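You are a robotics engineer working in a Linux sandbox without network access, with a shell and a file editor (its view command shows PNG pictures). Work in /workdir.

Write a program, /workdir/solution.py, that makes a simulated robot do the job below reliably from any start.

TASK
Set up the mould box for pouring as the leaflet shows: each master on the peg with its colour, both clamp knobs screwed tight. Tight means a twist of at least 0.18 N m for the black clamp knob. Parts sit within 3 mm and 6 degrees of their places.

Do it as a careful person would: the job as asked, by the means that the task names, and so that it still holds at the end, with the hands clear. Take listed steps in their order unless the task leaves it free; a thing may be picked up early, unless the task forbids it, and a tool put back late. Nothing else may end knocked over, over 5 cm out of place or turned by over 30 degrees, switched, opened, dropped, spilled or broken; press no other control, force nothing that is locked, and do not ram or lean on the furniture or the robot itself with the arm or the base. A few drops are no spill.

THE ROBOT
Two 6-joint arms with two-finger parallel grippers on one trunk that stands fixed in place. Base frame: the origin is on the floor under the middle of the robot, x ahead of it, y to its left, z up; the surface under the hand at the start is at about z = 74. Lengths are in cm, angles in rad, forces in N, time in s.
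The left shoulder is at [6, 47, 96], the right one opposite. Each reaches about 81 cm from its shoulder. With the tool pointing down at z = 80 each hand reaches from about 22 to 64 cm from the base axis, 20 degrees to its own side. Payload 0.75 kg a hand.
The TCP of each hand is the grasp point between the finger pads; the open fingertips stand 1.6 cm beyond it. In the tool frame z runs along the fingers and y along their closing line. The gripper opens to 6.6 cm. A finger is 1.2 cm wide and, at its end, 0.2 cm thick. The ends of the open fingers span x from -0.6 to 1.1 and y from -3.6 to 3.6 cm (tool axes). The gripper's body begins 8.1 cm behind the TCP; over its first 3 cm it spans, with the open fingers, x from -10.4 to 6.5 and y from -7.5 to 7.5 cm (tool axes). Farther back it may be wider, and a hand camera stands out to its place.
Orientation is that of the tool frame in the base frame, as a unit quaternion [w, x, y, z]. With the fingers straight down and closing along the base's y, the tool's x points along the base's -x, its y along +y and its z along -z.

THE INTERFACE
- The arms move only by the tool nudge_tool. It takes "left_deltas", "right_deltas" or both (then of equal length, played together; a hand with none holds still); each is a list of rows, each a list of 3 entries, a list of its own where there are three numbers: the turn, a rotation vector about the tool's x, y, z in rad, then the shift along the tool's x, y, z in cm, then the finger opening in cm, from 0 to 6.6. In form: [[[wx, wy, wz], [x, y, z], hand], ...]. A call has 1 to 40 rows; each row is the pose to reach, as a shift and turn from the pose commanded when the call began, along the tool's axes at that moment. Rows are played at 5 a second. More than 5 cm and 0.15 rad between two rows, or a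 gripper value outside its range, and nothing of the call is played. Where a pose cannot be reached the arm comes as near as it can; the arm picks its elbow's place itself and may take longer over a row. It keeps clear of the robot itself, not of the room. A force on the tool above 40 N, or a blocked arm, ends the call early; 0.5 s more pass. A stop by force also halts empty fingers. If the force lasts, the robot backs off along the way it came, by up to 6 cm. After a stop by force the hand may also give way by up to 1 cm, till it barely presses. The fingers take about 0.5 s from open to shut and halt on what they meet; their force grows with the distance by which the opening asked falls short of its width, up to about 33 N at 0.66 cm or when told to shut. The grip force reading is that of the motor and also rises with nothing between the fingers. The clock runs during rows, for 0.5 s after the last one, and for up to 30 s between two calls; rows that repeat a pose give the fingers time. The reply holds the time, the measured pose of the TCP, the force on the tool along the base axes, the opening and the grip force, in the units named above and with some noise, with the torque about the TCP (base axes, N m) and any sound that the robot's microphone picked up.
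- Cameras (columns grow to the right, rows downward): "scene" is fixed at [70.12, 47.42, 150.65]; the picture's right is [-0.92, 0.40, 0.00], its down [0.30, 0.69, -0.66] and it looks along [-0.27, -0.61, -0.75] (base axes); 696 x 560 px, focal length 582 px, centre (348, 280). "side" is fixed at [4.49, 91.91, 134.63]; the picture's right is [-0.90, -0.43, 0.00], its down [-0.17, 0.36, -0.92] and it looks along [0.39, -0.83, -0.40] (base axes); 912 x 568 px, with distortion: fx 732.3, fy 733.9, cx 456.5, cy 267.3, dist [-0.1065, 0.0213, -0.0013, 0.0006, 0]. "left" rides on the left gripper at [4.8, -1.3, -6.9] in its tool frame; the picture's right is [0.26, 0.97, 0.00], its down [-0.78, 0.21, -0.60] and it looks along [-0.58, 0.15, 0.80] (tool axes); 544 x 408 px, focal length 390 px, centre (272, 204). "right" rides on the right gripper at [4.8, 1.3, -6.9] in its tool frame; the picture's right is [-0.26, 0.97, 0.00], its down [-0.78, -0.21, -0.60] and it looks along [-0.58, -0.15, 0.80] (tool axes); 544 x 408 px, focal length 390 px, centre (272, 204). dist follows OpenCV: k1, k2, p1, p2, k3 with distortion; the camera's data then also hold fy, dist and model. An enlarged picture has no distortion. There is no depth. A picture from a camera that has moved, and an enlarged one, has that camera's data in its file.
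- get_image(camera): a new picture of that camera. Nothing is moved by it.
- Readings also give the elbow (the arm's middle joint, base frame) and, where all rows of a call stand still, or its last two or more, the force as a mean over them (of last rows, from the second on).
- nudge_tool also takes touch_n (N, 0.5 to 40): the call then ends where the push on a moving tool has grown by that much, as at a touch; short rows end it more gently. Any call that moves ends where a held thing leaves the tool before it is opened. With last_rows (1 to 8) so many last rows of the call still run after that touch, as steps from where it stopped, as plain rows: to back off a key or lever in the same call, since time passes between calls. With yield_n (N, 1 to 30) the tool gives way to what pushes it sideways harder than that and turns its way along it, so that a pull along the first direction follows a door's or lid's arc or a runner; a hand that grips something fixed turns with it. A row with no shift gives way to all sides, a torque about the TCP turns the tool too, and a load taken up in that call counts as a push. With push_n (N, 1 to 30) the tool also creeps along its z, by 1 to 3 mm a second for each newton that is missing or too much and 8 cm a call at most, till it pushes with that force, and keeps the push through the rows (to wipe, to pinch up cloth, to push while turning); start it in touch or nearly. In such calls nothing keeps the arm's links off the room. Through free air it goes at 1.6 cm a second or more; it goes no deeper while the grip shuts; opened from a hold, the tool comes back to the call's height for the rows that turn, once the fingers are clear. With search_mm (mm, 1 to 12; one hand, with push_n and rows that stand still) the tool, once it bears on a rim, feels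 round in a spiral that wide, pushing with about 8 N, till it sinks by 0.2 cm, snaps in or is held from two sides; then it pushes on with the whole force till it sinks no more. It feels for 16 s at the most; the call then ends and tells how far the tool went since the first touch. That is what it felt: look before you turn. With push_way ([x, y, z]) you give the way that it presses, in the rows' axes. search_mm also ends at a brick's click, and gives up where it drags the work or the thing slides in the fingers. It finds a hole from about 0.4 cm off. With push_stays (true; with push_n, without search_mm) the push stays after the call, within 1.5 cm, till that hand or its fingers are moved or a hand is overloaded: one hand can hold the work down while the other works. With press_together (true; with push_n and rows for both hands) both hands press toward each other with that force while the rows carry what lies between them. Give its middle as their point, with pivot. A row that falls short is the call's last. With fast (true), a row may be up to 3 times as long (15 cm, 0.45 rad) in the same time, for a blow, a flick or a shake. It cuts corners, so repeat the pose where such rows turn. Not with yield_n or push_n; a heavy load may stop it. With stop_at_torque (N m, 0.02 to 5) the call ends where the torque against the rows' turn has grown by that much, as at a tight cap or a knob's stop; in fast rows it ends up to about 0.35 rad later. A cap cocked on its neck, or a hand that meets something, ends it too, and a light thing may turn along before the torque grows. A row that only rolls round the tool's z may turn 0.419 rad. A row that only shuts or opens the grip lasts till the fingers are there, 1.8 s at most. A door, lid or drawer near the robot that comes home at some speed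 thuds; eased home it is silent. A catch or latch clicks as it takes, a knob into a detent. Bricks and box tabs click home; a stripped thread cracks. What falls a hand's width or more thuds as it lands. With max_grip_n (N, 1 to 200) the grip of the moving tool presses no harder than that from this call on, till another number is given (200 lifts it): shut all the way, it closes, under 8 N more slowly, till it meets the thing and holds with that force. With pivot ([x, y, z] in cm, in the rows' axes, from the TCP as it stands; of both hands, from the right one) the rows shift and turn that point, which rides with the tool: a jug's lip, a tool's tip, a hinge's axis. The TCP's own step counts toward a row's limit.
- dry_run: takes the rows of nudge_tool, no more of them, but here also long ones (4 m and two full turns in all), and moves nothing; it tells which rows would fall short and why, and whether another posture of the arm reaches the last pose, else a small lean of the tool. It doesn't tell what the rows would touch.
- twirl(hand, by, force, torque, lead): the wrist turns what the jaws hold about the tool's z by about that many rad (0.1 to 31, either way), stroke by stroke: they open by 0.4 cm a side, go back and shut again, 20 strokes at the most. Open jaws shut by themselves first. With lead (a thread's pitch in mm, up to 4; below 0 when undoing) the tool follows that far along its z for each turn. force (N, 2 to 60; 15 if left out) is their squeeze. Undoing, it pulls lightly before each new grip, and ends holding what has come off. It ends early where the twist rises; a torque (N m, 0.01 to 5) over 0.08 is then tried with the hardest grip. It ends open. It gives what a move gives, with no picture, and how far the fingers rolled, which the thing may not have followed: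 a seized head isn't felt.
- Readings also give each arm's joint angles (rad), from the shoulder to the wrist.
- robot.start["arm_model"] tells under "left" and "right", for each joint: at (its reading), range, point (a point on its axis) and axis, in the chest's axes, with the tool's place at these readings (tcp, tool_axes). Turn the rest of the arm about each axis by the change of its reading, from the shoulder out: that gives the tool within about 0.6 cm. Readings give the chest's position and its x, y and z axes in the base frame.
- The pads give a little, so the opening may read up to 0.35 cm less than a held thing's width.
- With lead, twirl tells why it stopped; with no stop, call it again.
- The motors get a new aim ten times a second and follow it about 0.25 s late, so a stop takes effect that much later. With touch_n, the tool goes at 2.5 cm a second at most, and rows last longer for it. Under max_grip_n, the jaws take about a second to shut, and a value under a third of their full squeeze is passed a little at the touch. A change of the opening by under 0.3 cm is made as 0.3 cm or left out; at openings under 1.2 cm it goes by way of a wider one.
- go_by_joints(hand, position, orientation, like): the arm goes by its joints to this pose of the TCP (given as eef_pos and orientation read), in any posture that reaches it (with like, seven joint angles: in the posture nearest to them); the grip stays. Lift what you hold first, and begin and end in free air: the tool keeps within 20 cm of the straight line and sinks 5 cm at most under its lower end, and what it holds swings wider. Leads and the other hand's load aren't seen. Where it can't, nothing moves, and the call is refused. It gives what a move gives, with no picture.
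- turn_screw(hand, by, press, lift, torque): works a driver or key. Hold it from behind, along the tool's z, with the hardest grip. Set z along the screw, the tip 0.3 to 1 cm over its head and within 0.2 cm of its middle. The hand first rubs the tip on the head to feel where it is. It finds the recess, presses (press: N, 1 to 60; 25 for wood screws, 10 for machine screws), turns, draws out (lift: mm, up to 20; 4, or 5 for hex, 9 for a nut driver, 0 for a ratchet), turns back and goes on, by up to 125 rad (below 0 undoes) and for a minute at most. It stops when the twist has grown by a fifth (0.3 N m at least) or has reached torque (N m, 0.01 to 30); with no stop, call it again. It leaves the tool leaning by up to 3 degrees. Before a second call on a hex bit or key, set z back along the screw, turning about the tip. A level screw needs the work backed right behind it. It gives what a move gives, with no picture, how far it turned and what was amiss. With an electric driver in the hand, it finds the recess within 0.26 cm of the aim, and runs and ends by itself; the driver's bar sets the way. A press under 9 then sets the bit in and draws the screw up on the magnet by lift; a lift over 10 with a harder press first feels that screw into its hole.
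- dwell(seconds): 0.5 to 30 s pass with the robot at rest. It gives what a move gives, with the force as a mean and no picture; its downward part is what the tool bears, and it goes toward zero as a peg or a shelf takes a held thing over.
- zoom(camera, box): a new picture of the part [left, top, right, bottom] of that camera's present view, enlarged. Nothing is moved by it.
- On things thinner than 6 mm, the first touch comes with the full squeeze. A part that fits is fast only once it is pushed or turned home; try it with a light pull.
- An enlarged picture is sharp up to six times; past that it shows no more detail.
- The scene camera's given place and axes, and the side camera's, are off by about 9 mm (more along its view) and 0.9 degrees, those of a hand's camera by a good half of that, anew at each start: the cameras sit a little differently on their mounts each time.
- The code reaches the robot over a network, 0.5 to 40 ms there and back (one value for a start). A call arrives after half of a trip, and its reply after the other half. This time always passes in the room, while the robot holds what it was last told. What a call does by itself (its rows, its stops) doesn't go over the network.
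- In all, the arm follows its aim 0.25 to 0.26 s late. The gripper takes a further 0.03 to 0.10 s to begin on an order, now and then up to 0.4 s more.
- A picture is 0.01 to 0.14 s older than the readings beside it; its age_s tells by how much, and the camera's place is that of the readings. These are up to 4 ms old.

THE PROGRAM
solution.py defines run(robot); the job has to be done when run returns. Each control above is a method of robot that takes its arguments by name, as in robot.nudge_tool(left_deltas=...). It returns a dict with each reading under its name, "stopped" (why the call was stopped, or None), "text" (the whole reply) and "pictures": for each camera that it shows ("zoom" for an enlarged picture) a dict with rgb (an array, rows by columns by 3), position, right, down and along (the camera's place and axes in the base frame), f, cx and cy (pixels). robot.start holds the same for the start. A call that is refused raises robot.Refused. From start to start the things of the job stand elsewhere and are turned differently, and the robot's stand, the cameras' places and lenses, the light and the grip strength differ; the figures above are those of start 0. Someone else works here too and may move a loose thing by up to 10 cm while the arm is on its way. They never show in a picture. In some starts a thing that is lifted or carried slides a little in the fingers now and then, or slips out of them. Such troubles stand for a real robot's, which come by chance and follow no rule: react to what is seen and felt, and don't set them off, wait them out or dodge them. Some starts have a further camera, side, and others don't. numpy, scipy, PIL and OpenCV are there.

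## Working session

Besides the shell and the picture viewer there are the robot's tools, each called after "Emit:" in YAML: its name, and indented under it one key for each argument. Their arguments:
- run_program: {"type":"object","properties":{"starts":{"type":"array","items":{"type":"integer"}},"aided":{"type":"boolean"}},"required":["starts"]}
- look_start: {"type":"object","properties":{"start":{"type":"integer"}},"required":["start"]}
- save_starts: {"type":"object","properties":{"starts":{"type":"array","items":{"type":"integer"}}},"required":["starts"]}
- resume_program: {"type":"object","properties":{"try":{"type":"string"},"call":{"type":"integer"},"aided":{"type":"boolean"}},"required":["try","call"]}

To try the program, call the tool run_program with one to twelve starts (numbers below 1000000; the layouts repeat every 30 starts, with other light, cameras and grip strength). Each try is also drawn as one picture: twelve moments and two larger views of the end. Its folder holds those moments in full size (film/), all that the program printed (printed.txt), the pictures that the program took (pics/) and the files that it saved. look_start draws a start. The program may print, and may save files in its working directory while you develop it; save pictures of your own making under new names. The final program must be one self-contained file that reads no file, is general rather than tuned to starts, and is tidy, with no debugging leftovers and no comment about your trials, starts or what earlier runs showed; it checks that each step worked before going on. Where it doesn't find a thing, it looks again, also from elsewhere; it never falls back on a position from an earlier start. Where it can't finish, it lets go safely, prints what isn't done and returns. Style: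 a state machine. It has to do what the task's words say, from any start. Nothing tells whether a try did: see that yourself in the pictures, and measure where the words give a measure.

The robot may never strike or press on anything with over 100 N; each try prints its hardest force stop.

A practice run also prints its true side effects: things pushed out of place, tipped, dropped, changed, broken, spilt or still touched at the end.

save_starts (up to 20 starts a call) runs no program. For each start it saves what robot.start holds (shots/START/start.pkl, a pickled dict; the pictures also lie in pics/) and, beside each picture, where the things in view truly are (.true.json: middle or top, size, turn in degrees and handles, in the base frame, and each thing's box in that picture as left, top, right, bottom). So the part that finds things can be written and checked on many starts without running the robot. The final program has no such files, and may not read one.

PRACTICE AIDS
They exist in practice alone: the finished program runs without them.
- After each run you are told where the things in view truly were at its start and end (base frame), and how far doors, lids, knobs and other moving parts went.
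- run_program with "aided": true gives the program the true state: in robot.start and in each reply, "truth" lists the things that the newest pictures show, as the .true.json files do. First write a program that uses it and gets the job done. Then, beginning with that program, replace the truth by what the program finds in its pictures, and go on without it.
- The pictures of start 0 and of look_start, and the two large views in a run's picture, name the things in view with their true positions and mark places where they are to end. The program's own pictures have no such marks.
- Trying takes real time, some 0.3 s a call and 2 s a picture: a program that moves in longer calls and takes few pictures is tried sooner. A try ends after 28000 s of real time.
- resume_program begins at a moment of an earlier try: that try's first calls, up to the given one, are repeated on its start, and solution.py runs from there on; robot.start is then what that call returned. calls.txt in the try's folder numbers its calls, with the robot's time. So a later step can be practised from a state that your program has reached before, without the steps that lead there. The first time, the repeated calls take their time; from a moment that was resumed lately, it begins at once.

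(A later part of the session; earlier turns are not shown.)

```bash
cd /workdir/dev; cat p4_arm.py p5_grasp.py p5b_find.py
```

```text
# ---------------------------------------------------------------- arms

class Chain:
    """Kinematics of one arm's six joints."""

    MOVING = [0, 1, 3, 4, 5, 6]
    HAND, SPAN = 20.0, 59.4

    def __init__(self, model, chest):
        self.rest = np.array(model['at'])[self.MOVING]
        self.low, self.high = np.array(model['range'])[self.MOVING].T
        self.points = apply(chest, np.array(model['point'])[self.MOVING])
        self.axes = unit(np.array(model['axis'])[self.MOVING]) @ chest[:3, :3].T
        self.tool = chest @ pose(model['tcp'], Rotation.from_matrix(np.array(model['tool_axes']).T).as_matrix())
        self.shoulder = self.points[1]
        self.sense = np.sign(self.axes[5] @ self.tool[:3, 2])

    def forward(self, q):
        """The tool's pose and its Jacobian."""
        T, points, axes = np.eye(4), [], []
        for point, axis, angle in zip(self.points, self.axes, q - self.rest):
            points.append(apply(T, point))
            axes.append(T[:3, :3] @ axis)
            R = turn(axis * angle)
            T = T @ pose(point - R @ point, R)
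        T = T @ self.tool
        return T, np.c_[np.cross(axes, T[:3, 3] - points), axes].T

    def near(self, T, q):
        """Joint angles for a pose, by Newton's method from q."""
        for _ in range(20):
            X, J = self.forward(q)
            step = np.linalg.solve(J, offset(T, X))
            q = q + step * min(1, 0.5 / (np.abs(step).max() + 1e-12))
            if np.abs(step).max() < 1e-5:
                break
        return q

    def stretch(self, T):
        """Distance from the shoulder to the wrist."""
        return norm(T[:3, 3] - self.HAND * T[:3, 2] - self.shoulder)

    def strain(self, T):
        """A cost that grows as the arm nears its full stretch."""
        return max(self.stretch(T) - 56, 0) ** 2 / 6

    def solve(self, T):
        """Joint angles for a pose with the elbow up and the wrist bent down, or None if it is out of reach."""
        if not 24 < self.stretch(T) < self.SPAN:
            return None
        way = T[:3, 3] - self.HAND * T[:3, 2] - self.shoulder
        home = self.points[4] - self.shoulder
        waist = wrap(np.arctan2(way[1], way[0]) - np.arctan2(home[1], home[0])) * np.sign(self.axes[0, 2])
        q = np.array([self.rest[0] + waist, 0.6, 1.2, 0.0, 1.3, 0.0])
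        X, J = self.forward(q)
        roll = J[3:, 5]
        q[5] = np.arctan2(np.cross(X[:3, 1], T[:3, 1]) @ roll, X[:3, 1] @ T[:3, 1])
        q = self.near(T, q)
        q[5] = wrap(q[5])
        fits = np.abs(offset(T, self.forward(q)[0])).max() < 1e-3 and q[4] > 0.25 and abs(q[3]) < 1.4
        return q if fits and (q > self.low + 0.05).all() and (q < self.high - 0.05).all() else None


class OutOfReach(Exception):
    pass


class Arm:
    """Moves one arm, making up for the friction in its joints, and takes its pictures."""

    SLACK = np.array([0.16, 0.75, 0.36, 0.22, 0.3, 0.22]) * DEG

    def __init__(self, robot, side):
        self.robot, self.side, self.sign = robot, side, 1 if side == 'left' else -1
        chest = pose(robot.start['chest position'], np.array(robot.start['chest axes']).T)
        self.chain = Chain(robot.start['arm_model'][side], chest)
        self.frame = self.focal = None
        self.mount = nominal_mount(side)
        self.zero = np.zeros(6)
        self.lag = np.zeros(6)
        self.opening = 6.6
        self.read(robot.start)

    def read(self, reply):
        w, x, y, z = reply[self.side + '_orientation']
        T = pose(reply[self.side + '_eef_pos'], Rotation.from_quat([x, y, z, w]).as_matrix())
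        self.q = self.chain.near(T, np.array(reply[self.side + '_joint angles'])[Chain.MOVING])
        self.width = reply[self.side + '_gripper_width']
        self.stopped = reply.get('stopped')
        self.reply = reply

    @property
    def T(self):
        """Where the tool truly is."""
        return self.chain.forward(self.q + self.zero)[0]

    def joints(self, T):
        q = self.chain.solve(T)
        if q is None:
            raise OutOfReach
        return q - self.zero

    def within(self, T):
        """The pose, drawn toward the shoulder as far as needed to be in reach."""
        for _ in range(60):
            if self.chain.stretch(T) < Chain.SPAN - 0.05:
                break
            T = shifted(T, 0.3 * unit((self.chain.shoulder - T[:3, 3]) * [1, 1, 0]))
        return T

    def aimed(self, point, yaw, distance, pitch=0.0):
        """The tool's pose from which the camera sees a point, that far off, between the open fingers."""
        T = tool((0, 0, 0), yaw, pitch)
        eye = self.mount[:3, 3]
        return shifted(T, point - apply(T, eye + distance * unit([-4.8, -eye[1], 9.5])))

    def play(self, aims, opening=None, pressing=False, **options):
        """Commands these joint angles, one row each. lag is how far the command leads the joints."""
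        self.opening = self.opening if opening is None else float(np.clip(opening, 0, 6.6))
        aims = list(self.spaced([self.q + self.lag, *aims]))
        for first in range(0, len(aims), 40):
            part = aims[first:first + 40]
            origin = inverse(self.chain.forward(self.q + self.lag)[0])
            steps = [origin @ self.chain.forward(aim)[0] for aim in part]
            rows = [[rotvec(S[:3, :3]).tolist(), S[:3, 3].tolist(), self.opening] for S in steps]
            self.read(self.robot.nudge_tool(**{self.side + '_deltas': rows}, **options))
            self.lag = part[-1] - self.q
            LAGS.append((self.side, self.q, self.lag, part[-1] - ([self.q] + part)[-2], pressing))  #D
            if self.stopped:
                self.lag = np.zeros(6)
                return
            if not pressing:
                self.lag = np.clip(self.lag, -1.2 * self.SLACK, 1.2 * self.SLACK)

    def spaced(self, aims):
        """All but the first of these joint angles, with more in between where a step is too long for a row."""
        for a, b in zip(aims, aims[1:]):
            d = offset(self.chain.forward(b)[0], self.chain.forward(a)[0])
            count = int(max(norm(d[:3]) / 4.6, norm(d[3:]) / 0.14)) + 1
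            yield from np.linspace(a, b, count + 1)[1:]

    def follow(self, path, opening=None, **options):
        """Goes through these joint angles, each command leading by the joint's slack."""
        aims, last, lag = [], self.q, self.lag
        for q in path:
            way = np.clip((q - last) / (0.3 * self.SLACK), -1, 1)
            lag = np.clip(lag + np.abs(way) * (np.sign(way) * 0.9 * self.SLACK - lag), -self.SLACK, self.SLACK)
            aims.append(q + lag)
            last = q
        self.play(aims, opening, **options)

    def line(self, *poses, speed=3.0):
        """Joint angles along straight lines through these poses; speed is in cm a row."""
        path, q, T = [], self.q + self.zero, self.T
        for goal in poses:
            if self.chain.stretch(goal) > Chain.SPAN + 0.7:
                raise OutOfReach
            d = offset(goal, T)
            count = int(max(norm(d[:3]) / speed, norm(d[3:]) / (0.035 * speed))) + 1
            for k in range(1, count + 1):
                q = self.chain.near(moved(T, d * k / count), q)
                path.append(q - self.zero)
            T = goal
        return path

    def move(self, *poses, speed=3.0, opening=None, **options):
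        self.follow(self.line(*poses, speed=speed), opening, **options)

    def swing(self, T, opening=None, speed=3.6):
        """Goes to a pose by the joints, starting and ending gently."""
        way = self.joints(T) - self.q
        poses = [self.chain.forward(self.q + way * s)[0] for s in np.linspace(0, 1, 13)]
        steps = np.array([offset(a, b) for a, b in zip(poses, poses[1:])])
        count = int(12 * max(np.linalg.norm(steps[:, :3], axis=1).max() / speed,
                             np.linalg.norm(steps[:, 3:], axis=1).max() / 0.125)) + 1
        pace = np.r_[0.5, np.ones(count), 0.6, 0.25] if count > 2 else np.ones(count)
        self.follow([self.q + way * s for s in np.cumsum(pace) / pace.sum()], opening)

    def settle(self, T, tolerance=0.12, tries=4):
        for _ in range(tries):
            d = offset(T, self.T)
            if norm(d[:3]) < tolerance and norm(d[3:]) < 0.7 * DEG:
                return
            self.move(T)

    def grip(self, opening, **options):
        self.play([self.q + self.lag], opening, pressing=True, **options)

    def drag(self, T):
        """Draws a gripped thing over the table to a pose of the tool, then slackens the pull."""
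        aim = T
        for _ in range(3):
            self.move(aim, speed=1.2, pressing=True)
            short = offset(T, self.T) * [1, 1, 0, 0, 0, 1]
            note('dragged', po(self.T, T), self.reply[self.side + '_force'])  #D
            if norm(short[:2]) < 0.6 and abs(short[5]) < 0.08:
                break
            aim = moved(aim, 0.6 * np.clip(short, [-3, -3, 0, 0, 0, -0.2], [3, 3, 0, 0, 0, 0.2]))
        self.play([self.q + self.lag / 2, self.q])

    def trim(self, held, goal, play, half, tries=14):
        """Lines a held part up, so that lowering the shoulder alone takes it to its goal within the given play.

        The turn about the upright counts by what it shifts at the distance half from the part's middle.
        """
        weight = np.zeros((4, 6))
        weight[:2, :3] = goal[:3, :2].T / np.array(play)[:, None]
        weight[2, 2], weight[3, 5] = 1000, half / play[1]
        for attempt in range(tries):
            X, J = self.chain.forward(self.q + self.zero)
            part = X @ held
            J[:3] += np.cross(J[3:].T, part[:3, 3] - X[:3, 3]).T
            J, error = weight @ J, weight @ offset(goal, part)
            left = error - J[:, 1] * error[2] / J[2, 1]
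            if np.hypot(left[0], abs(left[1]) + abs(left[3])) < 0.6:
                break
            # The waist moves smoothly and the wrist in jerks, so the wrist is used only where needed.
            for joints in ([0, 1], [0, 1, 4], [0, 1, 5], [0, 1, 4, 5]):
                need = np.zeros(6)
                need[joints] = np.linalg.lstsq(J[:, joints], error, rcond=None)[0]
                left = error - J @ need
                if np.hypot(left[0], abs(left[1]) + abs(left[3])) < 0.45:
                    break
            need[1] = 0
            way = np.sign(need)
            lead = np.maximum(way * self.lag + np.minimum(np.abs(need), 0.12 * DEG), np.abs(need) + 0.7 * self.SLACK)
            self.play([self.q + np.where(np.abs(need) > 0.015 * DEG, way * lead, 0.5 * self.lag)], pressing=True)
        note('trim', attempt, left)  #D

    def lower(self, depth, rows=3):
        """Lowers the tool by the shoulder alone; the other joints stay stuck."""
        lever = self.chain.forward(self.q)[1][2, 1]
        step = np.array([0, 1, 0, 0, 0, 0]) * (-depth / lever)
        lag = np.where(step != 0, np.sign(step) * self.SLACK, 0.3 * self.lag)
        self.play([self.q + lag + step * k / rows for k in range(1, rows + 1)], pressing=True)

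    def roll(self, angle, step=0.41, **options):
        """Turns the tool about its own axis; the other joints stay stuck."""
        count = int(abs(angle) / step) + 1
        rows = [[[0, 0, angle * k / count], [0, 0, 0], self.opening] for k in range(1, count + 1)]
        aim = self.q + self.lag + np.array([0, 0, 0, 0, 0, self.chain.sense * angle])
        self.read(self.robot.nudge_tool(**{self.side + '_deltas': rows}, **options))
        self.lag = np.zeros(6) if self.stopped else aim - self.q

    @property
    def rolled(self):
        """How far the tool is turned clockwise from the middle of its range."""
        return self.chain.sense * self.q[5]

    @property
    def twist(self):
        """The torque that resists a clockwise turn of the tool."""
        return -float(np.dot(self.reply[self.side + '_ft_torque'], self.T[:3, 2]))

    def look(self, point=None, zoom=1.0):
        """A picture of the hand's camera, enlarged round a point if one is given."""
        if point is None:
            picture = self.robot.get_image(camera=self.side)['pictures'][self.side]
        else:
            size = self.frame
            P = apply(inverse(self.T @ self.mount), point)
            middle = np.clip(size / 2 + self.focal * P[:2] / P[2], size / zoom / 2, size - size / zoom / 2)
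            box = np.r_[middle - size / zoom / 2, middle + size / zoom / 2]
            picture = self.robot.zoom(camera=self.side, box=box.tolist())['pictures']['zoom']
        view = View(picture)
        q = self.chain.near(view.given @ inverse(nominal_mount(self.side)), self.q)
        self.q, self.lag = q, self.lag + self.q - q
        view.q, view.tool = q, self.T
        view.T, view.fixed = view.tool @ self.mount, [(finger_solids(self.width), view.tool)]
        return view

    def preview(self, T, opening):
        """What the camera would frame with the tool at T."""
        blank = dict(rgb=np.zeros((*self.frame[::-1], 3)), f=self.focal, cx=self.frame[0] / 2, cy=self.frame[1] / 2,
                     position=np.zeros(3), right=[1, 0, 0], down=[0, 1, 0], along=UP)
        return View(blank, T @ self.mount, [(finger_solids(opening), T)])

    def find_mount(self):
        """Finds where the camera sits on the hand, from the outline of the open fingers."""
        view = self.look()
        self.frame, self.focal = view.size, view.f
        view.T, view.fixed = nominal_mount(self.side), []
        fingers = finger_solids(self.width)
        starts = [pose((x, y, z)) for x in (-0.6, 0, 0.6) for y in (-0.25, 0.25) for z in (-0.8, 0, 0.8)]
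        fit = max((Fit([view], fingers, np.eye(4), [0.5, 0.5, 0.6, 0.006, 0.006, 0.006], reaches=(30, 14, 6, 3), start=s)
                   for s in starts), key=lambda f: f.support)
        self.mount = inverse(fit.T) @ view.T
        note('mount', self.side, offset(fit.T, np.eye(4)), fit.support)  #D
        return fit.support > 0.93


class Calibration:
    """Kalman filter for the joints' zero errors, the scene camera's pose error and the base's place."""

    SLOTS = {'left': slice(0, 6), 'right': slice(6, 12), 'scene': slice(12, 18), 'base': slice(18, 21)}

    def __init__(self, arms):
        self.arms = arms
        self.x = np.zeros(21)
        self.P = np.diag(np.r_[np.zeros(12), 0.7, 0.7, 0.7, 0.012, 0.012, 0.012, 1, 1, 1] ** 2)
        for side, arm in arms.items():
            # The errors turn the hand by degrees but shift its fingertips by millimetres only.
            reach = arm.chain.forward(np.array([arm.chain.rest[0], 0.6, 1.2, 0.0, 1.3, 0.0]))[1][:3] / 0.6
            spread = np.diag(1 / (np.array([2, 1, 1.5, 4, 3, 3]) * DEG) ** 2)
            self.P[self.SLOTS[side], self.SLOTS[side]] = np.linalg.inv(spread + reach.T @ reach)

    def forget_base(self):
        self.P[18:], self.P[:, 18:] = 0, 0
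        self.P[18:, 18:] = np.eye(3)

    def camera(self, name, view, x=None):
        error = (self.x if x is None else x)[self.SLOTS[name]]
        if name == 'scene':
            return moved(view.given, error)
        return self.arms[name].chain.forward(view.q + error)[0] @ self.arms[name].mount

    def learn(self, name, view, fit):
        """Takes in a sight of the base and returns the base's pose."""
        seen = inverse(view.T) @ fit.T
        if self.P[18, 18] > 0.9:
            self.x[18:] = *fit.T[:2, 3], yaw_of(fit.T)

        def miss(x):
            return offset(self.camera(name, view, x) @ seen, flat(x[18], x[19], PLATE, x[20]))

        r = miss(self.x)
        H = np.array([(miss(self.x + 1e-4 * e) - r) / 1e-4 for e in np.eye(21)]).T
        noise = 25 * np.linalg.inv(fit.information) + np.diag(np.r_[0.05, 0.05, 0.05, 0.002, 0.002, 0.002] ** 2)
        S = H @ self.P @ H.T + noise
        note('learn', name, r * [1, 1, 1, 57, 57, 57], 'chi', r @ np.linalg.solve(S, r))  #D
        gain = self.P @ H.T @ np.linalg.inv(S)
        self.x -= gain @ r
        self.P -= gain @ H @ self.P
        for side, arm in self.arms.items():
            arm.zero = self.x[self.SLOTS[side]].copy()
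        return flat(self.x[18], self.x[19], PLATE, self.x[20])




# ---------------------------------------------------------------- parts and grasps

DOWN = pose(R=np.diag([-1.0, 1.0, -1.0]))
TIP = np.array([0.35, 0.0, 1.6])
ROUND = np.arange(24) * 15 * DEG

Kind = collections.namedtuple('Kind', 'width grip entry half play drop turns')
Kind.__doc__ = """width, grip: opening and squeeze of the fingers on the part; entry: its rise above the seat where it
meets its guide; half: how far from its middle the guides are; play: how far off it still enters, along and across; drop: how far it may slide home by itself;
turns: the turns about the upright that leave it the same."""

KINDS = {
    'grey master': Kind(2.35, 200, PEG_TOP, 0, (0.12, 0.12), 0, ROUND),
    'yellow master': Kind(2.25, 200, PEG_TOP, 0, (0.12, 0.12), 0, ROUND),
    'red master': Kind(2.28, 200, PEG_TOP, 0, (0.12, 0.12), 0, ROUND),
    'long wall': Kind(0.5, 200, POST_TOP, 5.3, (0.11, 0.075), 2.0, (0, np.pi)),
    'short wall': Kind(0.5, 200, POST_TOP, 3.1, (0.11, 0.075), 2.0, (0, np.pi)),
    'cross': Kind(2.8, 200, ROD_TOP - WALL_TOP, ROD_X, (0.09, 0.09), 0, (0, np.pi)),
    'knob': Kind(2.9, 200, ROD_TOP - CROSS_TOP, 0, (0.1, 0.1), 0, ROUND),
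    'cup': Kind(4.2, 10, 1.17, 0, (0.12, 0.12), 0, ROUND),
}

# The leaflet's steps: which part goes where in the base's frame.
STEPS = [
    ('grey master', flat(-PEG_X, 0, 0)), ('yellow master', flat(PEG_X, 0, 0)), ('red master', flat(0, 0, 0)),
    ('long wall', flat(0, LONG_SLOT, 0)), ('long wall', flat(0, -LONG_SLOT, 0)),
    ('short wall', flat(SHORT_SLOT, 0, 0, np.pi / 2)), ('short wall', flat(-SHORT_SLOT, 0, 0, np.pi / 2)),
    ('cross', flat(0, 0, WALL_TOP)),
    ('knob', flat(ROD_X, 0, CROSS_TOP)), ('knob', flat(-ROD_X, 0, CROSS_TOP)),
    ('cup', flat(0, 0, CROSS_TOP - 1.17)),
]


def tool(p, yaw=0.0, pitch=0.0, roll=0.0, deeper=0.0):
    """The tool with its fingertips at p, or that much deeper along the fingers."""
    lean = pose(R=turn([roll, 0, 0]) @ turn([0, -pitch, 0]))
    return flat(*p, yaw) @ lean @ DOWN @ pose(deeper * UP - TIP)


def back(T, distance):
    return T @ pose(-distance * UP)


def hand(T, opening):
    return finger_solids(round(min(opening, 6.6), 1)) + HAND_BODY, T


def lowest(bodies):
    return min((solid.points @ T[2, :3]).min() + T[2, 3] for solids, T in bodies for solid in solids)


@functools.lru_cache(maxsize=None)
def grasps(kind):
    """Ways to hold a part: (cost, the tool's pose in the part's frame)."""
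    if 'master' in kind:
        height = 1.4 if 'yellow' in kind else 0.95
        return [(abs(pitch) / 10, tool((0, 0, height), yaw, pitch * DEG, deeper=0.35))
                for yaw in ROUND for pitch in (0, 12, -12, 25, -25)]
    if 'wall' in kind:
        return [(abs(pitch) / 12 + abs(x) / 3 + (2.2 - depth), tool((x, 0, WALL_TOP - depth), yaw, pitch * DEG))
                for yaw in (0, np.pi) for pitch in (0, 12, -12, 24, -24, 35, -35)
                for x in ((0, 1.3, -1.3, 2.6, -2.6) if 'long' in kind else (0, 1.3, -1.3)) for depth in (2.2, 1.5)]
    if kind == 'cross':
        return [(abs(pitch) / 12, tool((x, 0, 0.3), yaw, pitch * DEG, deeper=0.6))
                for yaw in (0, np.pi) for x in (-2.9, 2.9) for pitch in (0, 12, -12, 24, -24, 35, -35)]
    if kind == 'knob':
        return [(0, tool((0, 0, 0.35), yaw + np.pi / 2) @ pose((0.28, 0, 0))) for yaw in ROUND[::4]]
    return [(abs(pitch) / 10, tool((0, 0, 3.0), yaw, pitch * DEG, deeper=0.7)) for yaw in ROUND for pitch in (0, 12, -12, 25, -25)]


def middle(kind):
    return np.array([0, 0, max(s.high[2] for s in SHAPES[kind]) / 2])


def spread_of(kind, T, shift, rise, tilt, spin):
    """Covariance of a part's pose; a round part has no spin to find."""
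    axis = np.outer(T[:3, 2], T[:3, 2])
    spin = spin if KINDS[kind].half or kind == 'knob' else 1e-3
    P = np.diag(np.square([shift, shift, rise, 0, 0, 0]))
    P[3:, 3:] = tilt ** 2 * (np.eye(3) - axis) + spin ** 2 * axis
    if 'wall' in kind and abs(T[2, 2]) > 0.9:
        P[3:, 3:] += 0.1 ** 2 * np.outer(T[:3, 0], T[:3, 0])
    return P


def search(view, kind, point, radius, tilts, others):
    """The best fit of a part resting near a point, or None."""
    solids, fits = SHAPES[kind], []
    for tilt in tilts:
        T = pose(R=turn([tilt * DEG, 0, 0]))
        T = shifted(T, np.r_[point[:2] - apply(T, middle(kind))[:2], (75.3 if kind == 'cross' else TRAY) - lowest([(solids, T)])])
        period = np.pi if KINDS[kind].half else 2 * np.pi if tilt % 180 else np.pi / 3 if kind == 'knob' else 0.1
        for start in sweep(view, solids, T, radius, np.arange(0, period - 0.01, np.pi / 18), 2, 0.3):
            spread = spread_of(kind, start, 1, 0.5, 0.2 if tilt % 180 else 0.02, 0.2)
            fit = Fit([view], solids, start, spread, others, (12, 6, 3, 3))
            fit.plain, fit.colour = filling(view, solids, fit.T, others)
            fits.append(fit)
    return max(fits, key=lambda f: f.support * min(f.plain + 0.5, 1), default=None)
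```

```bash
cd /workdir/dev; cat p6_job.py d_debug.py
```

```text
# ---------------------------------------------------------------- the job

STATION = np.array([28.6, -0.3])
CRUISE = 84.5
BASE = SHAPES['base']


class Thing:
    """A part, its pose as last seen and, while it is held, its arm and its pose in the tool frame."""

    def __init__(self, kind, T):
        self.kind, self.T = kind, T
        self.arm = self.held = None
        self.missed = []

    @property
    def body(self):
        return SHAPES[self.kind], self.arm.T @ self.held if self.arm else self.T


class Job:
    """The state machine. Each state is a method that returns the next one."""

    def __init__(self, robot):
        self.arms = {side: Arm(robot, side) for side in ('left', 'right')}
        self.calibration = Calibration(self.arms)
        self.base = None
        self.loose = []
        self.done = set()
        self.step = self.thing = None

    # ------------------------------------------------------------ moving about

    def other(self, arm):
        return self.arms['left' if arm.side == 'right' else 'right']

    def travel(self, arm, T, opening=None):
        """Goes to a pose over the top of everything on the table."""
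        def raised(X):
            load = [(SHAPES[self.thing.kind], X @ self.thing.held)] if self.thing and self.thing.arm is arm else []
            return arm.within(shifted(X, max(CRUISE - lowest([hand(X, 6.6)] + load), 0) * UP))

        start, end = raised(arm.T), raised(T)
        if start[2, 3] > arm.T[2, 3] + 0.5:
            arm.move(start)
        arm.swing(end, opening)
        if end[2, 3] > T[2, 3] + 0.1:
            arm.move(T)

    def park(self, arm):
        T = tool((32, 28 * arm.sign, 94))
        if norm(offset(T, arm.T)[:3]) > 3:
            self.travel(arm, T, 6.6)

    def watch(self, arm, part, worker):
        """Puts an arm's camera beside the base where it sees most of a part, clear of the hand at work."""
        options = []
        for yaw, pitch in itertools.product((1.0, 1.3, 1.6, 1.9, 2.2, 2.5), (0.35, 0.55)):
            T = arm.aimed(self.base[:3, 3] + 3.5 * UP, -arm.sign * yaw, 30, pitch)
            own = hand(T, 6.6)
            if arm.chain.solve(T) is not None and lowest([own]) > CRUISE and clearance([own], [worker]) > 2.9:
                count = len(Outline(arm.preview(T, 6.6), *part, self.box() + [worker], spacing=2).points)
                options.append((count * (1.2 if norm(offset(T, arm.T)[:3]) < 2 else 1), T))
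        T = max(options, key=lambda o: o[0])[1]
        note('watch', [round(o[0]) for o in options])  #D
        if norm(offset(T, arm.T)[:3]) > 2:
            self.travel(arm, T, 6.6)

    # ------------------------------------------------------------ seeing

    def box(self, B=None):
        """The base and the parts that are in place."""
        B = self.base if B is None else B
        return [(BASE, B)] + [(SHAPES[STEPS[k][0]], B @ STEPS[k][1]) for k in sorted(self.done)]

    def around(self, thing=None):
        return [t.body for t in self.loose if t is not thing] + self.box()

    def assembly(self):
        """The base and the parts in place as one body."""
        return BASE + [solid.moved(STEPS[k][1], 0.2) for k in sorted(self.done) for solid in SHAPES[STEPS[k][0]]]

    def see_base(self, view, guess, others=()):
        """Fits the base in a picture, searching round the guess if need be."""
        solids, spread = self.assembly(), [1, 1, 1, 0.03, 0.03, 0.1]
        fit = Fit([view], solids, guess, spread, others, WIDE)
        if fit.support < 0.8:
            fits = [Fit([view], solids, T, spread, others, WIDE) for T in sweep(view, solids, guess, 5, np.arange(-4, 5) * 0.1)]
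            fit = max(fits + [fit], key=lambda f: f.support)
        note('base', fit.support, fit.count, po(fit.T, guess)); show('base', view, [(solids, fit.T), *others])  #D
        return fit if fit.support > 0.65 else None

    def see(self, arm, thing, radius):
        """Looks for a loose part near where it was last seen."""
        view, solids, others = arm.look(), SHAPES[thing.kind], self.around(thing)
        spread = [1, 1, 0.25, 0.01, 0.01, 0.1 if KINDS[thing.kind].half or thing.kind == 'knob' else 1e-3]
        fits = [Fit([view], solids, thing.T, spread, others, WIDE)]
        if fits[0].support < 0.7:
            fits += [Fit([view], solids, T, spread, others, WIDE) for T in sweep(view, solids, thing.T, radius)]
        fit = max(fits, key=lambda f: f.support)
        note('see', thing.kind, fit.support, fit.count, po(fit.T, thing.T)); show(thing.kind, view, [(solids, fit.T), *others])  #D
        if fit.support > 0.5:
            thing.T = fit.T
        return fit.support > 0.5

    def measure(self, arm, spread):
        """Finds the base and the current part from both hands at once; returns the part's pose in the base's frame."""
        thing, watcher = self.thing, self.other(arm)
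        solids, guess = thing.body
        far, near = watcher.look(self.base[:3, 3] + 3.5 * UP, 1.6), arm.look()
        far.fixed += [hand(near.tool, arm.width)]
        seen = self.see_base(far, self.base, [thing.body])
        if seen is None:
            return None
        base = Fit([near], self.assembly(), seen.T, [0.15, 0.15, 0.15, 0.005, 0.005, 0.005], [thing.body], WIDE)
        self.base = base.T if base.support > 0.6 else seen.T
        far.T = self.base @ inverse(seen.T) @ far.T
        far.fixed[0] = far.fixed[0][0], self.base @ inverse(seen.T) @ far.tool
        fit = Fit([far, near], solids, guess, spread, self.box(), WIDE)
        note('measure near base', base.support, base.count, po(base.T, seen.T), thing.kind, fit.support, fit.count, po(fit.T, guess))  #D
        show('far', far, [(solids, fit.T), *self.box()]); show('near', near, [(solids, fit.T), *self.box()])  #D
        if fit.support < 0.35:
            return None
        thing.T = fit.T
        if thing.arm:
            thing.held = inverse(arm.T) @ fit.T
        return inverse(self.base) @ fit.T

    # ------------------------------------------------------------ planning

    def seats(self, arm, kind, grasp):
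        """Ways to bring a part, held so, to its seat: (cost, the part's pose in the base's frame, rise at release)."""
        found = []
        for yaw in KINDS[kind].turns:
            seat = STEPS[self.step][1] @ flat(0, 0, 0, yaw)
            T = self.base @ seat @ grasp
            q = arm.chain.solve(shifted(T, (KINDS[kind].entry + 1) * UP))
            if q is None:
                continue
            for rise in np.arange(0, KINDS[kind].drop + 0.1, 0.5):
                body = hand(shifted(T, rise * UP), KINDS[kind].width + 0.7)
                gap = min(clearance([body], self.around(self.thing)), lowest([body]) - PLATE + 0.2)
                if gap > 0.25:
                    blind = 0.0 if KINDS[kind].half else max(-(seat @ grasp)[:2, 0] @ seat[:2, 3], 0) / 4
                    found.append((0.6 * rise + 0.6 / gap + 0.2 * abs(q[5]) + 0.1 * abs(q[5] - arm.q[5]) + blind + arm.chain.strain(T), seat, rise))
                    break
        return found

    def plan(self, thing):
        """The best arm, grasp and sideways lean for taking a part to its seat, or None."""
        kind, options, plans, seating = KINDS[thing.kind], [], [], {}
        for arm in self.arms.values():
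            for cost, grasp in grasps(thing.kind):
                for lean in (0, 4, -4, 8, -8, 12, -12, 16, -16) if kind.half else (0,):
                    grip = pose(apply(grasp, TIP))
                    leaning = grip @ pose(R=turn([lean * DEG, 0, 0])) @ inverse(grip) @ grasp
                    T = thing.T @ leaning
                    if arm.chain.stretch(shifted(T, 5 * UP)) < Chain.SPAN:
                        tried = sum(norm(offset(T, X)[3:]) < 0.3 for X in thing.missed)
                        options.append((cost + abs(lean) / 3 + arm.chain.strain(T) + 2 * tried, arm, grasp, leaning))
        for cost, arm, grasp, leaning in sorted(options, key=lambda o: o[0]):
            if plans and cost + 1 > min(p[0] for p in plans):
                break
            T = thing.T @ leaning
            q = arm.chain.solve(T)
            if q is None or lowest([hand(T, 6.6)]) < TABLE + 0.05:
                continue
            gap = clearance([hand(back(T, d), kind.width + 1.6) for d in (0, 3)], self.around(thing))
            if gap > 0.2:
                alike = arm.side, *(grasp if kind.half else grasp[2]).round(2).flat
                if alike not in seating:
                    seating[alike] = min((s[0] for s in self.seats(arm, thing.kind, grasp)), default=None)
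                if seating[alike] is not None:
                    plans.append((cost + 0.6 / gap + 0.3 * abs(q[5]) + seating[alike], arm, grasp, leaning))
        return min(plans, key=lambda p: p[0])[1:] if plans else None

    # ------------------------------------------------------------ states

    def prepare(self):
        for arm in self.arms.values():
            arm.swing(tool((32, 28 * arm.sign, 94)))
            arm.find_mount()
        return self.find_base

    def find_base(self):
        self.base = ROBOT.true('base')  #D
        return self.bring_base

    def within_reach(self):
        """Whether each seat lies in reach of the arm on whose side the part waits."""
        for kind, seat in STEPS:
            arm = self.arms['right' if kind in ('cross', 'knob', 'cup') else 'left']
            if arm.chain.stretch(tool(apply(self.base @ seat, [0, 0, 6 if 'wall' in kind else 3]))) > Chain.SPAN - 0.5:
                return False
        return -1.7 < self.base[0, 3] - STATION[0] < 3

    def bring_base(self):
        """Draws the base by a post out from between the trays to where both arms reach it."""
        if self.within_reach():
            return self.calibrate
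        B = self.base
        yaw = yaw_of(B)
        askew = wrap(yaw + 0.2, np.pi)
        goals = [flat(*STATION, PLATE, yaw - askew + np.clip(askew, -0.15, 0.15))]
        if B[0, 3] > STATION[0] + 3:
            goals.insert(0, flat(STATION[0] + 1, B[1, 3], PLATE, yaw))
        options = []
        for arm, sx, sy, k, pitch in itertools.product(self.arms.values(), (-1, 1), (-1, 1), range(4), (0, 0.2, -0.2, 0.4, -0.4, 0.6, -0.6)):
            grasp = tool((5.9 * sx, 3.68 * sy, 2.6), k * np.pi / 2, pitch)
            count, last = -1, None
            for G in [B] + goals:
                q = arm.chain.solve(shifted(G @ grasp, 5 * UP))
                if q is None or (last is not None and abs(q[5] - last[5]) > 2.6):
                    break
                count, last = count + 1, q
            if count > 0 and clearance([hand(grasp, 3.2)], self.box(np.eye(4))) > 0.25:
                lever, way = apply(B @ grasp, TIP)[:2] - B[:2, 3], unit(goals[0][:2, 3] - B[:2, 3])
                trailing = -0.4 * lever @ way if len(goals) > 1 else 0
                options.append((-3 * count + 3 * abs(pitch) + trailing, arm, grasp, count))
        _, arm, grasp, count = min(options, key=lambda o: o[0])
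        note('drag', arm.side, count, pr(grasp), [pr(G) for G in goals])  #D
        self.park(self.other(arm))
        self.travel(arm, arm.within(back(B @ grasp, 12)), 6.6)
        if not self.learn(arm):
            return self.find_base
        if norm(offset(self.base, B)[:3]) > 3:
            return self.bring_base
        T = self.base @ grasp
        arm.move(back(T, 3.5), opening=3.2)
        arm.move(T, speed=1.5)
        arm.grip(0, max_grip_n=200)
        note('post width', arm.width, po(arm.T, T))  #D
        if abs(arm.width - 1.85) < 0.4:
            for G in goals[:count]:
                arm.drag(G @ grasp)
                note('true base', pr(ROBOT.true('base')), 'goal', pr(G))  #D
            self.base = level(arm.T @ inverse(grasp), PLATE)
        arm.grip(3.2)
        arm.move(back(arm.T, 3), speed=1.5)
        self.calibration.forget_base()
        self.travel(arm, arm.within(arm.aimed(self.base[:3, 3], -arm.sign * 0.7, 30)), 6.6)
        return self.bring_base if self.learn(arm) else self.find_base

    def learn(self, arm):
        """Looks at the base, and learns from it where the base and the hand truly are."""
        view = arm.look()
        fit = self.see_base(view, self.base)
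        if fit:
            self.base = self.calibration.learn(arm.side, view, fit)
        return fit is not None

    def calibrate(self):
        for arm in self.arms.values():
            self.park(self.other(arm))
            for yaw, distance, pitch, x, y in ((0, 26, 0, 0, 3), (1.57, 24, -0.35, -2, 0), (2.15, 28, 0.55, 0, 0)):
                self.travel(arm, arm.within(arm.aimed(self.base[:3, 3] + [x, y * arm.sign, 0], -arm.sign * yaw, distance, pitch)), 6.6)
                if not self.learn(arm):
                    return self.find_base
        note('zero', [a.zero / DEG for a in self.arms.values()], pr(self.base), pr(ROBOT.true('base')))  #D
        return self.next_step

    def next_step(self):
        self.thing = None
        self.step = next((k for k in range(len(STEPS)) if k not in self.done), None)
        return self.find_part if self.step is not None else None

    def find_part(self):
        kind = STEPS[self.step][0]
        self.loose = [Thing(k, T) for k, T in ROBOT.loose(self.base)]  #D
        self.thing = min((t for t in self.loose if t.kind == kind), key=lambda t: t.T[0, 3])
        return self.pick

    def pick(self):
        thing, kind = self.thing, KINDS[self.thing.kind]
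        arm, grasp, leaning = self.plan(thing)
        note('plan', thing.kind, arm.side, 'tip', apply(grasp, TIP), 'way', grasp[:3, 2], 'lean', po(leaning, grasp)[3:], arm.chain.stretch(thing.T @ leaning))  #D
        _, seat, _ = min(self.seats(arm, thing.kind, grasp), key=lambda s: s[0])
        entering = self.base @ shifted(seat, kind.entry * UP)
        if norm(arm.T[:2, 3] - self.base[:2, 3]) < 25 and norm(self.other(arm).T[:2, 3] - self.base[:2, 3]) < 12:
            self.park(arm)
        self.watch(self.other(arm), (SHAPES[thing.kind], entering), hand(entering @ grasp, kind.width))
        planned = thing.T
        rise = max(s.high[2] for s in SHAPES[thing.kind]) - apply(grasp, TIP)[2] + 0.9
        self.travel(arm, arm.within(back(thing.T @ leaning, 10)), min(kind.width + 3, 6.6))
        if not self.see(arm, thing, 6):
            return self.find_part
        arm.move(arm.within(back(thing.T @ leaning, rise / -grasp[2, 2])))
        if not self.see(arm, thing, 3):
            return self.find_part
        if norm(offset(thing.T, planned)[:3]) > 1:
            return self.pick
        T = thing.T @ leaning
        arm.move(back(T, rise / -grasp[2, 2]), opening=kind.width + 1.6)
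        arm.move(T, speed=1.2)
        arm.settle(T, 0.3, 1)
        note('at grasp', po(arm.T, T))  #D
        leans = norm(offset(leaning, grasp)[3:]) > 0.01
        arm.grip(0, max_grip_n=6 if leans else kind.grip)
        note('width', arm.width)  #D
        thing.arm, thing.held = arm, inverse(arm.T @ inverse(leaning) @ grasp) @ thing.T
        thing.held[1, 3] = 0
        arm.move(shifted(arm.T, 1.6 * UP), speed=0.8)
        if leans:
            arm.grip(0, max_grip_n=kind.grip)
        arm.move(arm.within(shifted(arm.T, 4.5 * UP)), speed=1.5)
        note('width', arm.width)  #D
        if not self.holds():
            thing.missed.append(T)
            return self.lost
        fit = Fit([arm.look()], *thing.body, [0.2, 0.2, 0.2, 0.01, 0.01, 0.02 if kind.half else 1e-3], reaches=WIDE)
        note('in hand', fit.support, fit.count, po(fit.T, thing.body[1]))  #D
        if fit.support > 0.6 and not kind.half:
            thing.held = inverse(arm.T) @ fit.T
        return self.carry

    def holds(self):
        width = self.thing.arm.width
        return width > 0.12 and abs(width + 0.1 - KINDS[self.thing.kind].width) < 0.45

    def lost(self):
        raise RuntimeError('lost')

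    def goal(self, rise, aside=(0, 0)):
        """The tool's pose for the held part that far over its seat."""
        return self.base @ self.seat @ pose([*aside, rise]) @ inverse(self.thing.held)

    def progress(self):
        """The current part's pose relative to its seat."""
        return inverse(self.base @ self.seat) @ self.thing.body[1]

    def carry(self):
        thing, arm = self.thing, self.thing.arm
        _, self.seat, self.rise = min(self.seats(arm, thing.kind, inverse(thing.held)), key=lambda s: s[0])
        note('seat', pr(self.seat), self.rise)  #D
        self.travel(arm, self.goal(KINDS[thing.kind].entry + 1.5))
        return self.insert if self.holds() else self.lost

    def insert(self):
        """Lines the part up just over its guide and lowers it lightly; lifts and aims again where it bears on a rim."""
        thing, kind, arm = self.thing, KINDS[self.thing.kind], self.thing.arm
        spread = np.diag(np.square([0.3, 0.3, 0.3, 0.03, 0.03, 0.03] if kind.half else [0.1, 0.1, 0.1, 0.004, 0.004, 1e-3]))
        if self.measure(arm, spread) is None:
            return self.lost
        for attempt in range(14):
            reach = 0.7 * np.sqrt(max(attempt - 1, 0)) if not kind.half else 0.5 * np.sqrt(max(attempt - 2, 0)) * (attempt % 2)
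            aside = np.multiply(kind.play, reach) * [np.cos(2.4 * attempt), np.sin(2.4 * attempt)]
            for _ in range(3):
                arm.move(self.goal(kind.entry + 0.5, aside), speed=1.0)
                if 0.25 < self.progress()[2, 3] - kind.entry < 0.9:
                    break
            arm.trim(thing.held, self.goal(kind.entry, aside) @ thing.held, kind.play, kind.half)
            before = self.progress()
            arm.lower(before[2, 3] - kind.entry + 1.0, 4)
            note('PECK', attempt, aside, pr(before), '->', pr(self.progress()), arm.reply[arm.side + '_force'])  #D
            if not kind.half and self.progress()[2, 3] < kind.entry - 0.45:
                return self.screw if thing.kind == 'knob' else self.seat_part
            if kind.half or attempt % 3 == 0:
                if self.measure(arm, spread) is None:
                    return self.lost
                depth = kind.entry - apply(self.progress(), [(-kind.half, 0, 0), (kind.half, 0, 0)])[:, 2]
                note('SEEN', pr(self.progress()), 'depth', depth, 'true', ROBOT.miss(thing.kind, self.seat))  #D
                if depth.min() > 0.45:
                    return self.screw if thing.kind == 'knob' else self.seat_part
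                if not kind.half and attempt == 0:
                    # The height at which the part bears tells its distance from the camera better than its outline does.
                    ray = unit(thing.body[1][:3, 3] - (arm.T @ arm.mount)[:3, 3])
                    thing.held = inverse(arm.T) @ shifted(thing.body[1], ray * np.clip(depth[0], -0.4, 0.2) / ray[2])
                    spread[:3, :3] = 0.01 * (np.eye(3) - 0.999 * np.outer(ray, ray))
        raise RuntimeError('not in')

    def seat_part(self):
        thing, kind, arm = self.thing, KINDS[self.thing.kind], self.thing.arm
        arm.move(self.goal(self.rise), speed=0.6)
        note('home', pr(self.progress()))  #D
        arm.grip(kind.width + 0.7)
        thing.arm, thing.T = None, self.base @ self.seat
        arm.move(shifted(arm.T, 5 * UP), speed=1.5)
        return self.check

    def screw(self):
        """Runs the knob down with a light grip, stroke by stroke, then tightens it slowly with a firm one."""
        thing, arm = self.thing, self.thing.arm
        def rep(tag):  #D
            r = arm.reply  #D
            note(tag, pr(self.progress()), 'w', arm.width, r[arm.side + '_force'], 'twist', arm.twist, 'q5', arm.q[5], 'true', ROBOT.miss('knob', self.seat), pr(ROBOT.true('base'))[[0, 1, 5]])  #D
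        arm.lower(self.progress()[2, 3] - 0.3, 2)
        arm.grip(0, max_grip_n=8)
        rep('down')  #D
        for stroke in range(12):
            arm.roll(2.75 - arm.rolled, stop_at_torque=0.08)
            rep('stroke')  #D
            if arm.stopped:
                break
            self.regrip(8)
            rep('regrip')  #D
        self.regrip(200)
        rep('regrip')  #D
        for k in range(12):  #D
            arm.roll(0.08, 0.04)  #D
            rep('tighten')  #D
            if arm.twist > 0.3:  #D
                break  #D
        arm.play([arm.q])
        rep('relaxed')  #D
        thing.T = thing.body[1]
        arm.grip(4.2)
        thing.arm = None
        arm.move(shifted(arm.T, 4 * UP), speed=1.5)
        return self.check

    def regrip(self, force):
        """Lets go of the knob, turns back by whole lobes and takes it again."""
        thing, arm = self.thing, self.thing.arm
        thing.T, thing.arm = thing.body[1], None
        arm.grip(4.2)
        arm.roll(-np.pi / 3 * int((arm.rolled + 2.9) / (np.pi / 3)))
        fit = Fit([arm.look()], *thing.body, [0.3, 0.3, 0.15, 0.005, 0.005, 0.3], self.box(), WIDE)
        note('knob', fit.support, fit.count, po(fit.T, thing.T), 'in tool', pr(inverse(arm.T) @ fit.T)); show('knob', fit.outlines[0].view, [(SHAPES['knob'], fit.T), *self.box()])  #D
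        arm.grip(0, max_grip_n=force)
        thing.arm, thing.held = arm, inverse(arm.T) @ thing.T

    def check(self):
        thing = self.thing
        arm = min(self.arms.values(), key=lambda a: norm(a.T[:3, 3] - thing.T[:3, 3]))
        seen = self.measure(arm, [0.3, 0.3, 0.5, 0.05, 0.05, 0.05 if KINDS[thing.kind].half else 1e-3])
        note('CHECK', thing.kind, pr(inverse(self.seat) @ seen), 'true', ROBOT.miss(thing.kind, self.seat))  #D
        self.loose.remove(thing)
        self.done.add(self.step)
        return self.next_step


def run(robot):
    robot = debug_robot(robot)  #D
    state = Job(robot).prepare
    state = debug_resume(robot, state)  #D
    while state:
        debug_save(state)  #D
        state = state()
import pickle, time
np.set_printoptions(precision=2, suppress=True, linewidth=220)
CLOCK = [0.0, 0, 0]; LAGS = []
def note(*a):
    with open('log.txt', 'a') as f:
        print(f'{CLOCK[0]:6.1f}', *[round(float(x), 3) if isinstance(x, (float, np.floating)) else x for x in a], file=f)
def show(name, view, bodies=(), extra=None):
    CLOCK[1] += 1
    im = np.clip(view.rgb, 0, 255).astype(np.uint8)[:, :, ::-1].copy()
    bodies = list(bodies)
    for k, (S, T) in enumerate(bodies):
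        o = Outline(view, S, T, bodies[:k] + bodies[k + 1:], spacing=6)
        if not len(o.points) or k > 3: continue
        o.search(3); g, m, _ = o.match(T, 1.2)
        for u, gg, mm in zip(o.pixel, g, m):
            cv2.circle(im, tuple(np.round(u * 8).astype(int)), 7, (0, 255, 0) if abs(gg) < 1.5 and mm > .08 else (255, 0, 255), -1, cv2.LINE_AA, 3)
    f = f'v{CLOCK[1]:03d}_{name.replace(" ", "_")}'
    cv2.imwrite(f + '.jpg', im, [cv2.IMWRITE_JPEG_QUALITY, 90])
    d = {k: v for k, v in view.__dict__.items() if k not in ('rgb', 'fixed', 'logs', 'hidden')}
    pickle.dump(dict(view=d, rgb=view.rgb.astype(np.uint8), poses=[T for S, T in bodies], extra=extra,
                     fixed=[([(s.material, s.points, s.weight) for s in S], T) for S, T in view.fixed]), open(f + '.pkl', 'wb'))
class Spy:
    def __init__(self, robot):
        self.seen = {}; self.robot = robot; self.start = robot.start; self.Refused = robot.Refused; self.truth = robot.start.get('truth'); CLOCK[0] = robot.start.get('time', 0)
    def __getattr__(self, name):
        def call(**k):
            r = getattr(self.robot, name)(**k); CLOCK[2] += 1
            if r.get('time') is not None: CLOCK[0] = r['time']
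            if r.get('truth'): self.truth = r['truth']
            if r.get('stopped'): note('STOPPED', name, r['stopped'])
            for line in r.get('text', '').split('\n'):
                if not line.startswith(('left_', 'right_', 'time', 'chest', 'stop')) and 'joints allow' not in line and name not in ('zoom', 'get_image') and line.strip(): note('TEXT', line[:400])
            return r
        return call
    def true(self, name, i=0):
        self.get_image(camera='scene')
        t = [t for t in self.truth if all(w in t['name'] for w in name.split())][i]
        return flat(*t['centre'][:2], t['foot_top_z'][0] + 1.4 * (name == 'base'), t['yaw'] * DEG)
    def all(self):
        self.get_image(camera='scene'); out = []
        for t in self.truth:
            self.seen[t['name'] + str(sum(u['name'] == t['name'] for u in out))] = t; out.append(t)
        return [(k, flat(*t['centre'][:2], t['foot_top_z'][0], t['yaw'] * DEG)) for t in out for k in KINDS if all(w in t['name'] for w in k.split())]
    def loose(self, B):
        return [(k, T if KINDS[k].half or k == 'knob' else level(T, T[2, 3]) @ flat(0, 0, 0, -yaw_of(T))) for k, T in self.all() if norm(T[:2, 3] - B[:2, 3]) > 11]
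    def miss(self, kind, seat):
        A = self.all(); t = [t for t in self.truth if 'base' in t['name']]
        if not t: return None
        t = t[0]; S = flat(*t['centre'][:2], PLATE, t['yaw'] * DEG) @ seat
        return min((pr(inverse(S) @ T) for k, T in A if k == kind), key=lambda d: norm(d[:3]), default=None)
def debug_robot(robot):
    global ROBOT
    ROBOT = Spy(robot); return ROBOT
class Pk(pickle.Pickler):
    def persistent_id(self, o):
        if o is ROBOT: return 'robot'
        if isinstance(o, type) and o.__name__ in globals() and globals()[o.__name__] is o and o.__name__ in ('Job', 'Arm', 'Chain', 'Calibration', 'Thing', 'Solid', 'View'): return o.__name__
    def reducer_override(self, o):
        import copyreg
        if type(o).__name__ in ('Job', 'Arm', 'Chain', 'Calibration', 'Thing', 'Solid', 'View'): return copyreg._reconstructor, (type(o), object, None), o.__dict__
        return NotImplemented
class Upk(pickle.Unpickler):
    def persistent_load(self, k): return ROBOT if k == 'robot' else globals()[k]
def debug_save(state):
    note(f'== {state.__name__} call {CLOCK[2]} cpu {time.process_time():.0f} v{CLOCK[1] + 1}')
    with open(f's{CLOCK[2]:04d}.pkl', 'wb') as f: Pk(f).dump((state.__self__, state.__name__, CLOCK[2], CLOCK[0]))
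    pickle.dump(LAGS, open('lags.pkl', 'wb'))
RESUME = None
def debug_resume(robot, state):
    if not RESUME: return state
    job, name, CLOCK[2], CLOCK[0] = Upk(open(RESUME[0], 'rb')).load()
    fresh = state.__self__
    for k, v in fresh.__dict__.items(): job.__dict__.setdefault(k, v)
    for arm in job.arms.values():
        if getattr(arm, 'frame', None) is None:
            v = arm.look(); arm.frame, arm.focal = v.size, v.f
    return getattr(job, RESUME[1] or name) if not callable(RESUME[1]) else RESUME[1](job)
def pr(T): return np.r_[T[:3, 3], rotvec(T[:3, :3]) / DEG]
def po(A, B): return offset(A, B) * [1, 1, 1, 57.3, 57.3, 57.3]
```

```bash
cd /workdir/dev; cat dn.py h3.py t12.py g5.py; cat ../l ../v; ls ../runs | tail -20; ls ../shots | head -50 | tr '\n' ' '; ls ../start0/pics
```

```text
import sys,pickle,glob,time
sys.path.insert(0,'/workdir/dev')
for f in ('p0_head','p1_solid','p2_shapes','p3_vision','p4_arm','p5_grasp','p5b_find','p6_job'): exec(open(f'/workdir/dev/{f}.py').read())
_s=open('/workdir/dev/dl.py').read(); exec(_s[_s.index('from mont'):])
def note(*a): print(*a)
def pr(T): return np.r_[T[:3, 3], rotvec(T[:3, :3]) / DEG]
def po(A, B): return offset(A, B) * [1, 1, 1, 57.3, 57.3, 57.3]
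def carried(S,T): return [Solid(MATERIALS[s.material],apply(T,s.points),s.weight) for s in S]
def lv(f):
    d=ld(f); v=View.__new__(View); v.__dict__.update(d['view']); v.rgb=d['rgb'].astype(np.float32)
    v.fixed=[([Solid(MATERIALS[m],p,w) for m,p,w in S],T) for S,T in d['fixed']]; v.poses=d['poses']; v.extra=d['extra']; return v
exec(open('dn.py').read())
for r in sys.argv[1:]:
  for n in (1,2,5,6):
    v=lv(glob.glob(f'/workdir/runs/024_start{r}/v{n:03d}*.pkl')[0]); t0=time.time()
    tr={}
    for t in v.extra['all']+v.extra['truth']: tr[(t['name'],*t['centre'])]=np.array(t['centre'])
    known=[]; out=[]
    for kind in ['long wall','short wall','cross','cup','red master','yellow master','knob','grey master']:
        m=MATERIALS[SHAPES[kind][0].material]; rad=KINDS[kind].half*0.8+1.5
        for p in seeds(v,m,rad,known):
            f=search(v,kind,p,rad,(0,),known)
            if f is None or f.support<0.45: continue
            c=apply(f.T,middle(kind)); name=min(tr,key=lambda k:norm(tr[k]-c))
            good=all(w in name[0] for w in kind.split()) and norm(tr[name]-c)<3.5
            out.append(f"{'' if good else 'XX'}{kind.replace(' master','')}:{f.support:.2f}/{f.count}/{f.plain:.1f}/{f.colour:.1f}")
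            if f.support>0.75 and f.plain>.5 and f.colour>.5: known.append((SHAPES[kind],f.T))
    print(r,n,f'{time.time()-t0:.0f}s',' '.join(out))
def run(robot):
    robot = debug_robot(robot)
    job = Job(robot); job.prepare()
    ROBOT.get_image(camera='scene'); T0 = ROBOT.truth
    for side, spots in (('right', [(56, -9), (56, -27), (56, -45), (32, -38), (32, -18)]), ('left', [(56, 27), (56, 9), (32, 0), (32, 18), (32, 38)])):
        arm = job.arms[side]
        for x, y in spots:
            P = np.array([x, y, 75.])
            way = P - arm.chain.shoulder; yaw = np.arctan2(way[1], way[0]) * 0.5
            T = arm.aimed(P, yaw, 38, 0.0 if x > 45 else 0.4)
            note(side, x, y, pr(T), arm.chain.stretch(T), arm.chain.solve(T))
            if arm.chain.solve(T) is None: continue
            job.travel(arm, T, 6.6)
            v = arm.look(); show('s', v, extra=dict(truth=ROBOT.truth, all=T0))
        job.park(arm)
    L, R = job.arms['left'], job.arms['right']
    if 'probe' not in globals(): return
    def dry(arm, Ts):
        o = inverse(arm.chain.forward(arm.q + arm.lag)[0])
        r = ROBOT.robot.dry_run(**{arm.side + '_deltas': [[rotvec((o @ T)[:3, :3]).tolist(), (o @ T)[:3, 3].tolist(), 3.0] for T in Ts]})
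        return r
    for x in (12, 14, 16, 18, 20):
        r = dry(L, [tool((x, 10, 92)), tool((x, 10, 76))]); print(x, r['text'][:400])
    print(r.keys())
    job.travel(R, tool((38, 0, 92), 0, 0, 0.8), 3.0)
    for yaw, pitch, roll in ((0, 0, -0.8), (-np.pi / 2, -0.8, 0), (np.pi / 2, 0.8, 0), (-np.pi / 2, -1.4, 0)):
        T = tool((38, 0, 92), yaw, pitch, roll)
        print(T[:3, 2], R.T[:3, 2], dry(L, [back(T, 15), T])['text'][:400])
probe = 1
exec(open('/workdir/dev/dn.py').read())
import json
class Fake: pass
def setup(n,B=None):
    r=Fake(); r.start=ld(f'/workdir/shots/{n}/start.pkl'); J=Job(r); J.base=flat(29.5,0,PLATE,-.2) if B is None else B
    seen={}
    for f in glob.glob(f'/workdir/shots/{n}/pics/*.true.json'):
        d=json.load(open(f)); d=d if isinstance(d,list) else d['things']
        for t in d: seen[t['name'],tuple(t['centre'])]=t
    J.loose=[Thing(k,flat(*t['centre'][:2],t['foot_top_z'][0],t['yaw']*DEG)) for t in seen.values() for k in KINDS if all(w in t['name'] for w in k.split())]
    return J
if __name__=='__main__':
  for n in map(int,sys.argv[1:]):
    J=setup(n); print('start',n,J.within_reach())
    for k,(kind,seat) in enumerate(STEPS):
        c=[t for t in J.loose if t.kind==kind]
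        if not c: J.done.add(k); continue
        J.step=k; J.thing=min(c,key=lambda t:t.T[0,3]); t0=time.time(); p=J.plan(J.thing)
        if p is None: print(kind,'NONE',J.thing.T[:3,3])
        else:
            arm,g,l=p; s=min(J.seats(arm,kind,g),key=lambda s:s[0]); T=J.base@s[1]@g
            print(f'{kind:13s}',J.thing.T[:2,3],arm.side[0],'tip',apply(g,TIP),'way',(J.thing.T@l)[:3,2],'cam',(J.thing.T@l)[:2,0],'st %.1f'%arm.chain.stretch(J.thing.T@l),'| rise',s[2],'way',T[:2,2],'cam',T[:2,0],'%.1fs'%(time.time()-t0))
        J.loose.remove(J.thing); J.done.add(k)
#!/bin/bash
# l RUN [from-time [to-time]] [grep -v pattern]
cat /workdir/runs/$1*/log.txt | awk -v a=${2:-0} -v b=${3:-99999} '$1>=a && $1<=b' | sed 's/  */ /g;s/\[ /[/g;s/ \]/]/g;s/np.float64//g;s/array//g' | grep -v "${4:-^$}" | cut -c1-${W:-200}
#!/bin/bash
# v RUN cols width numbers...
cd /workdir; rm -f pics/a.png; r=$1; c=$2; w=$3; shift 3; f=""
for n in "$@"; do f="$f $(ls runs/$r*/v$(printf %03d $((10#$n)))*.jpg)"; done
python3 dev/mont.py $c $w $f
012_start2
013_start2
014_start2
015_start2
016_start2
017_start2
018_start2
019_start2
020_start2
021_start2
022_start2
023_start2
023_start31
023_start36
024_start33
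024_start34
024_start35
024_start37
024_start38
024_start39
0 1 10 11 12 13 14 15 16 17 18 19 2 20 21 22 23 24 25 26 27 28 29 3 4 5 6 7 8 9 000_left.json
000_left.png
000_right.json
000_right.png
000_scene.json
000_scene.png
000_side.json
000_side.png
```

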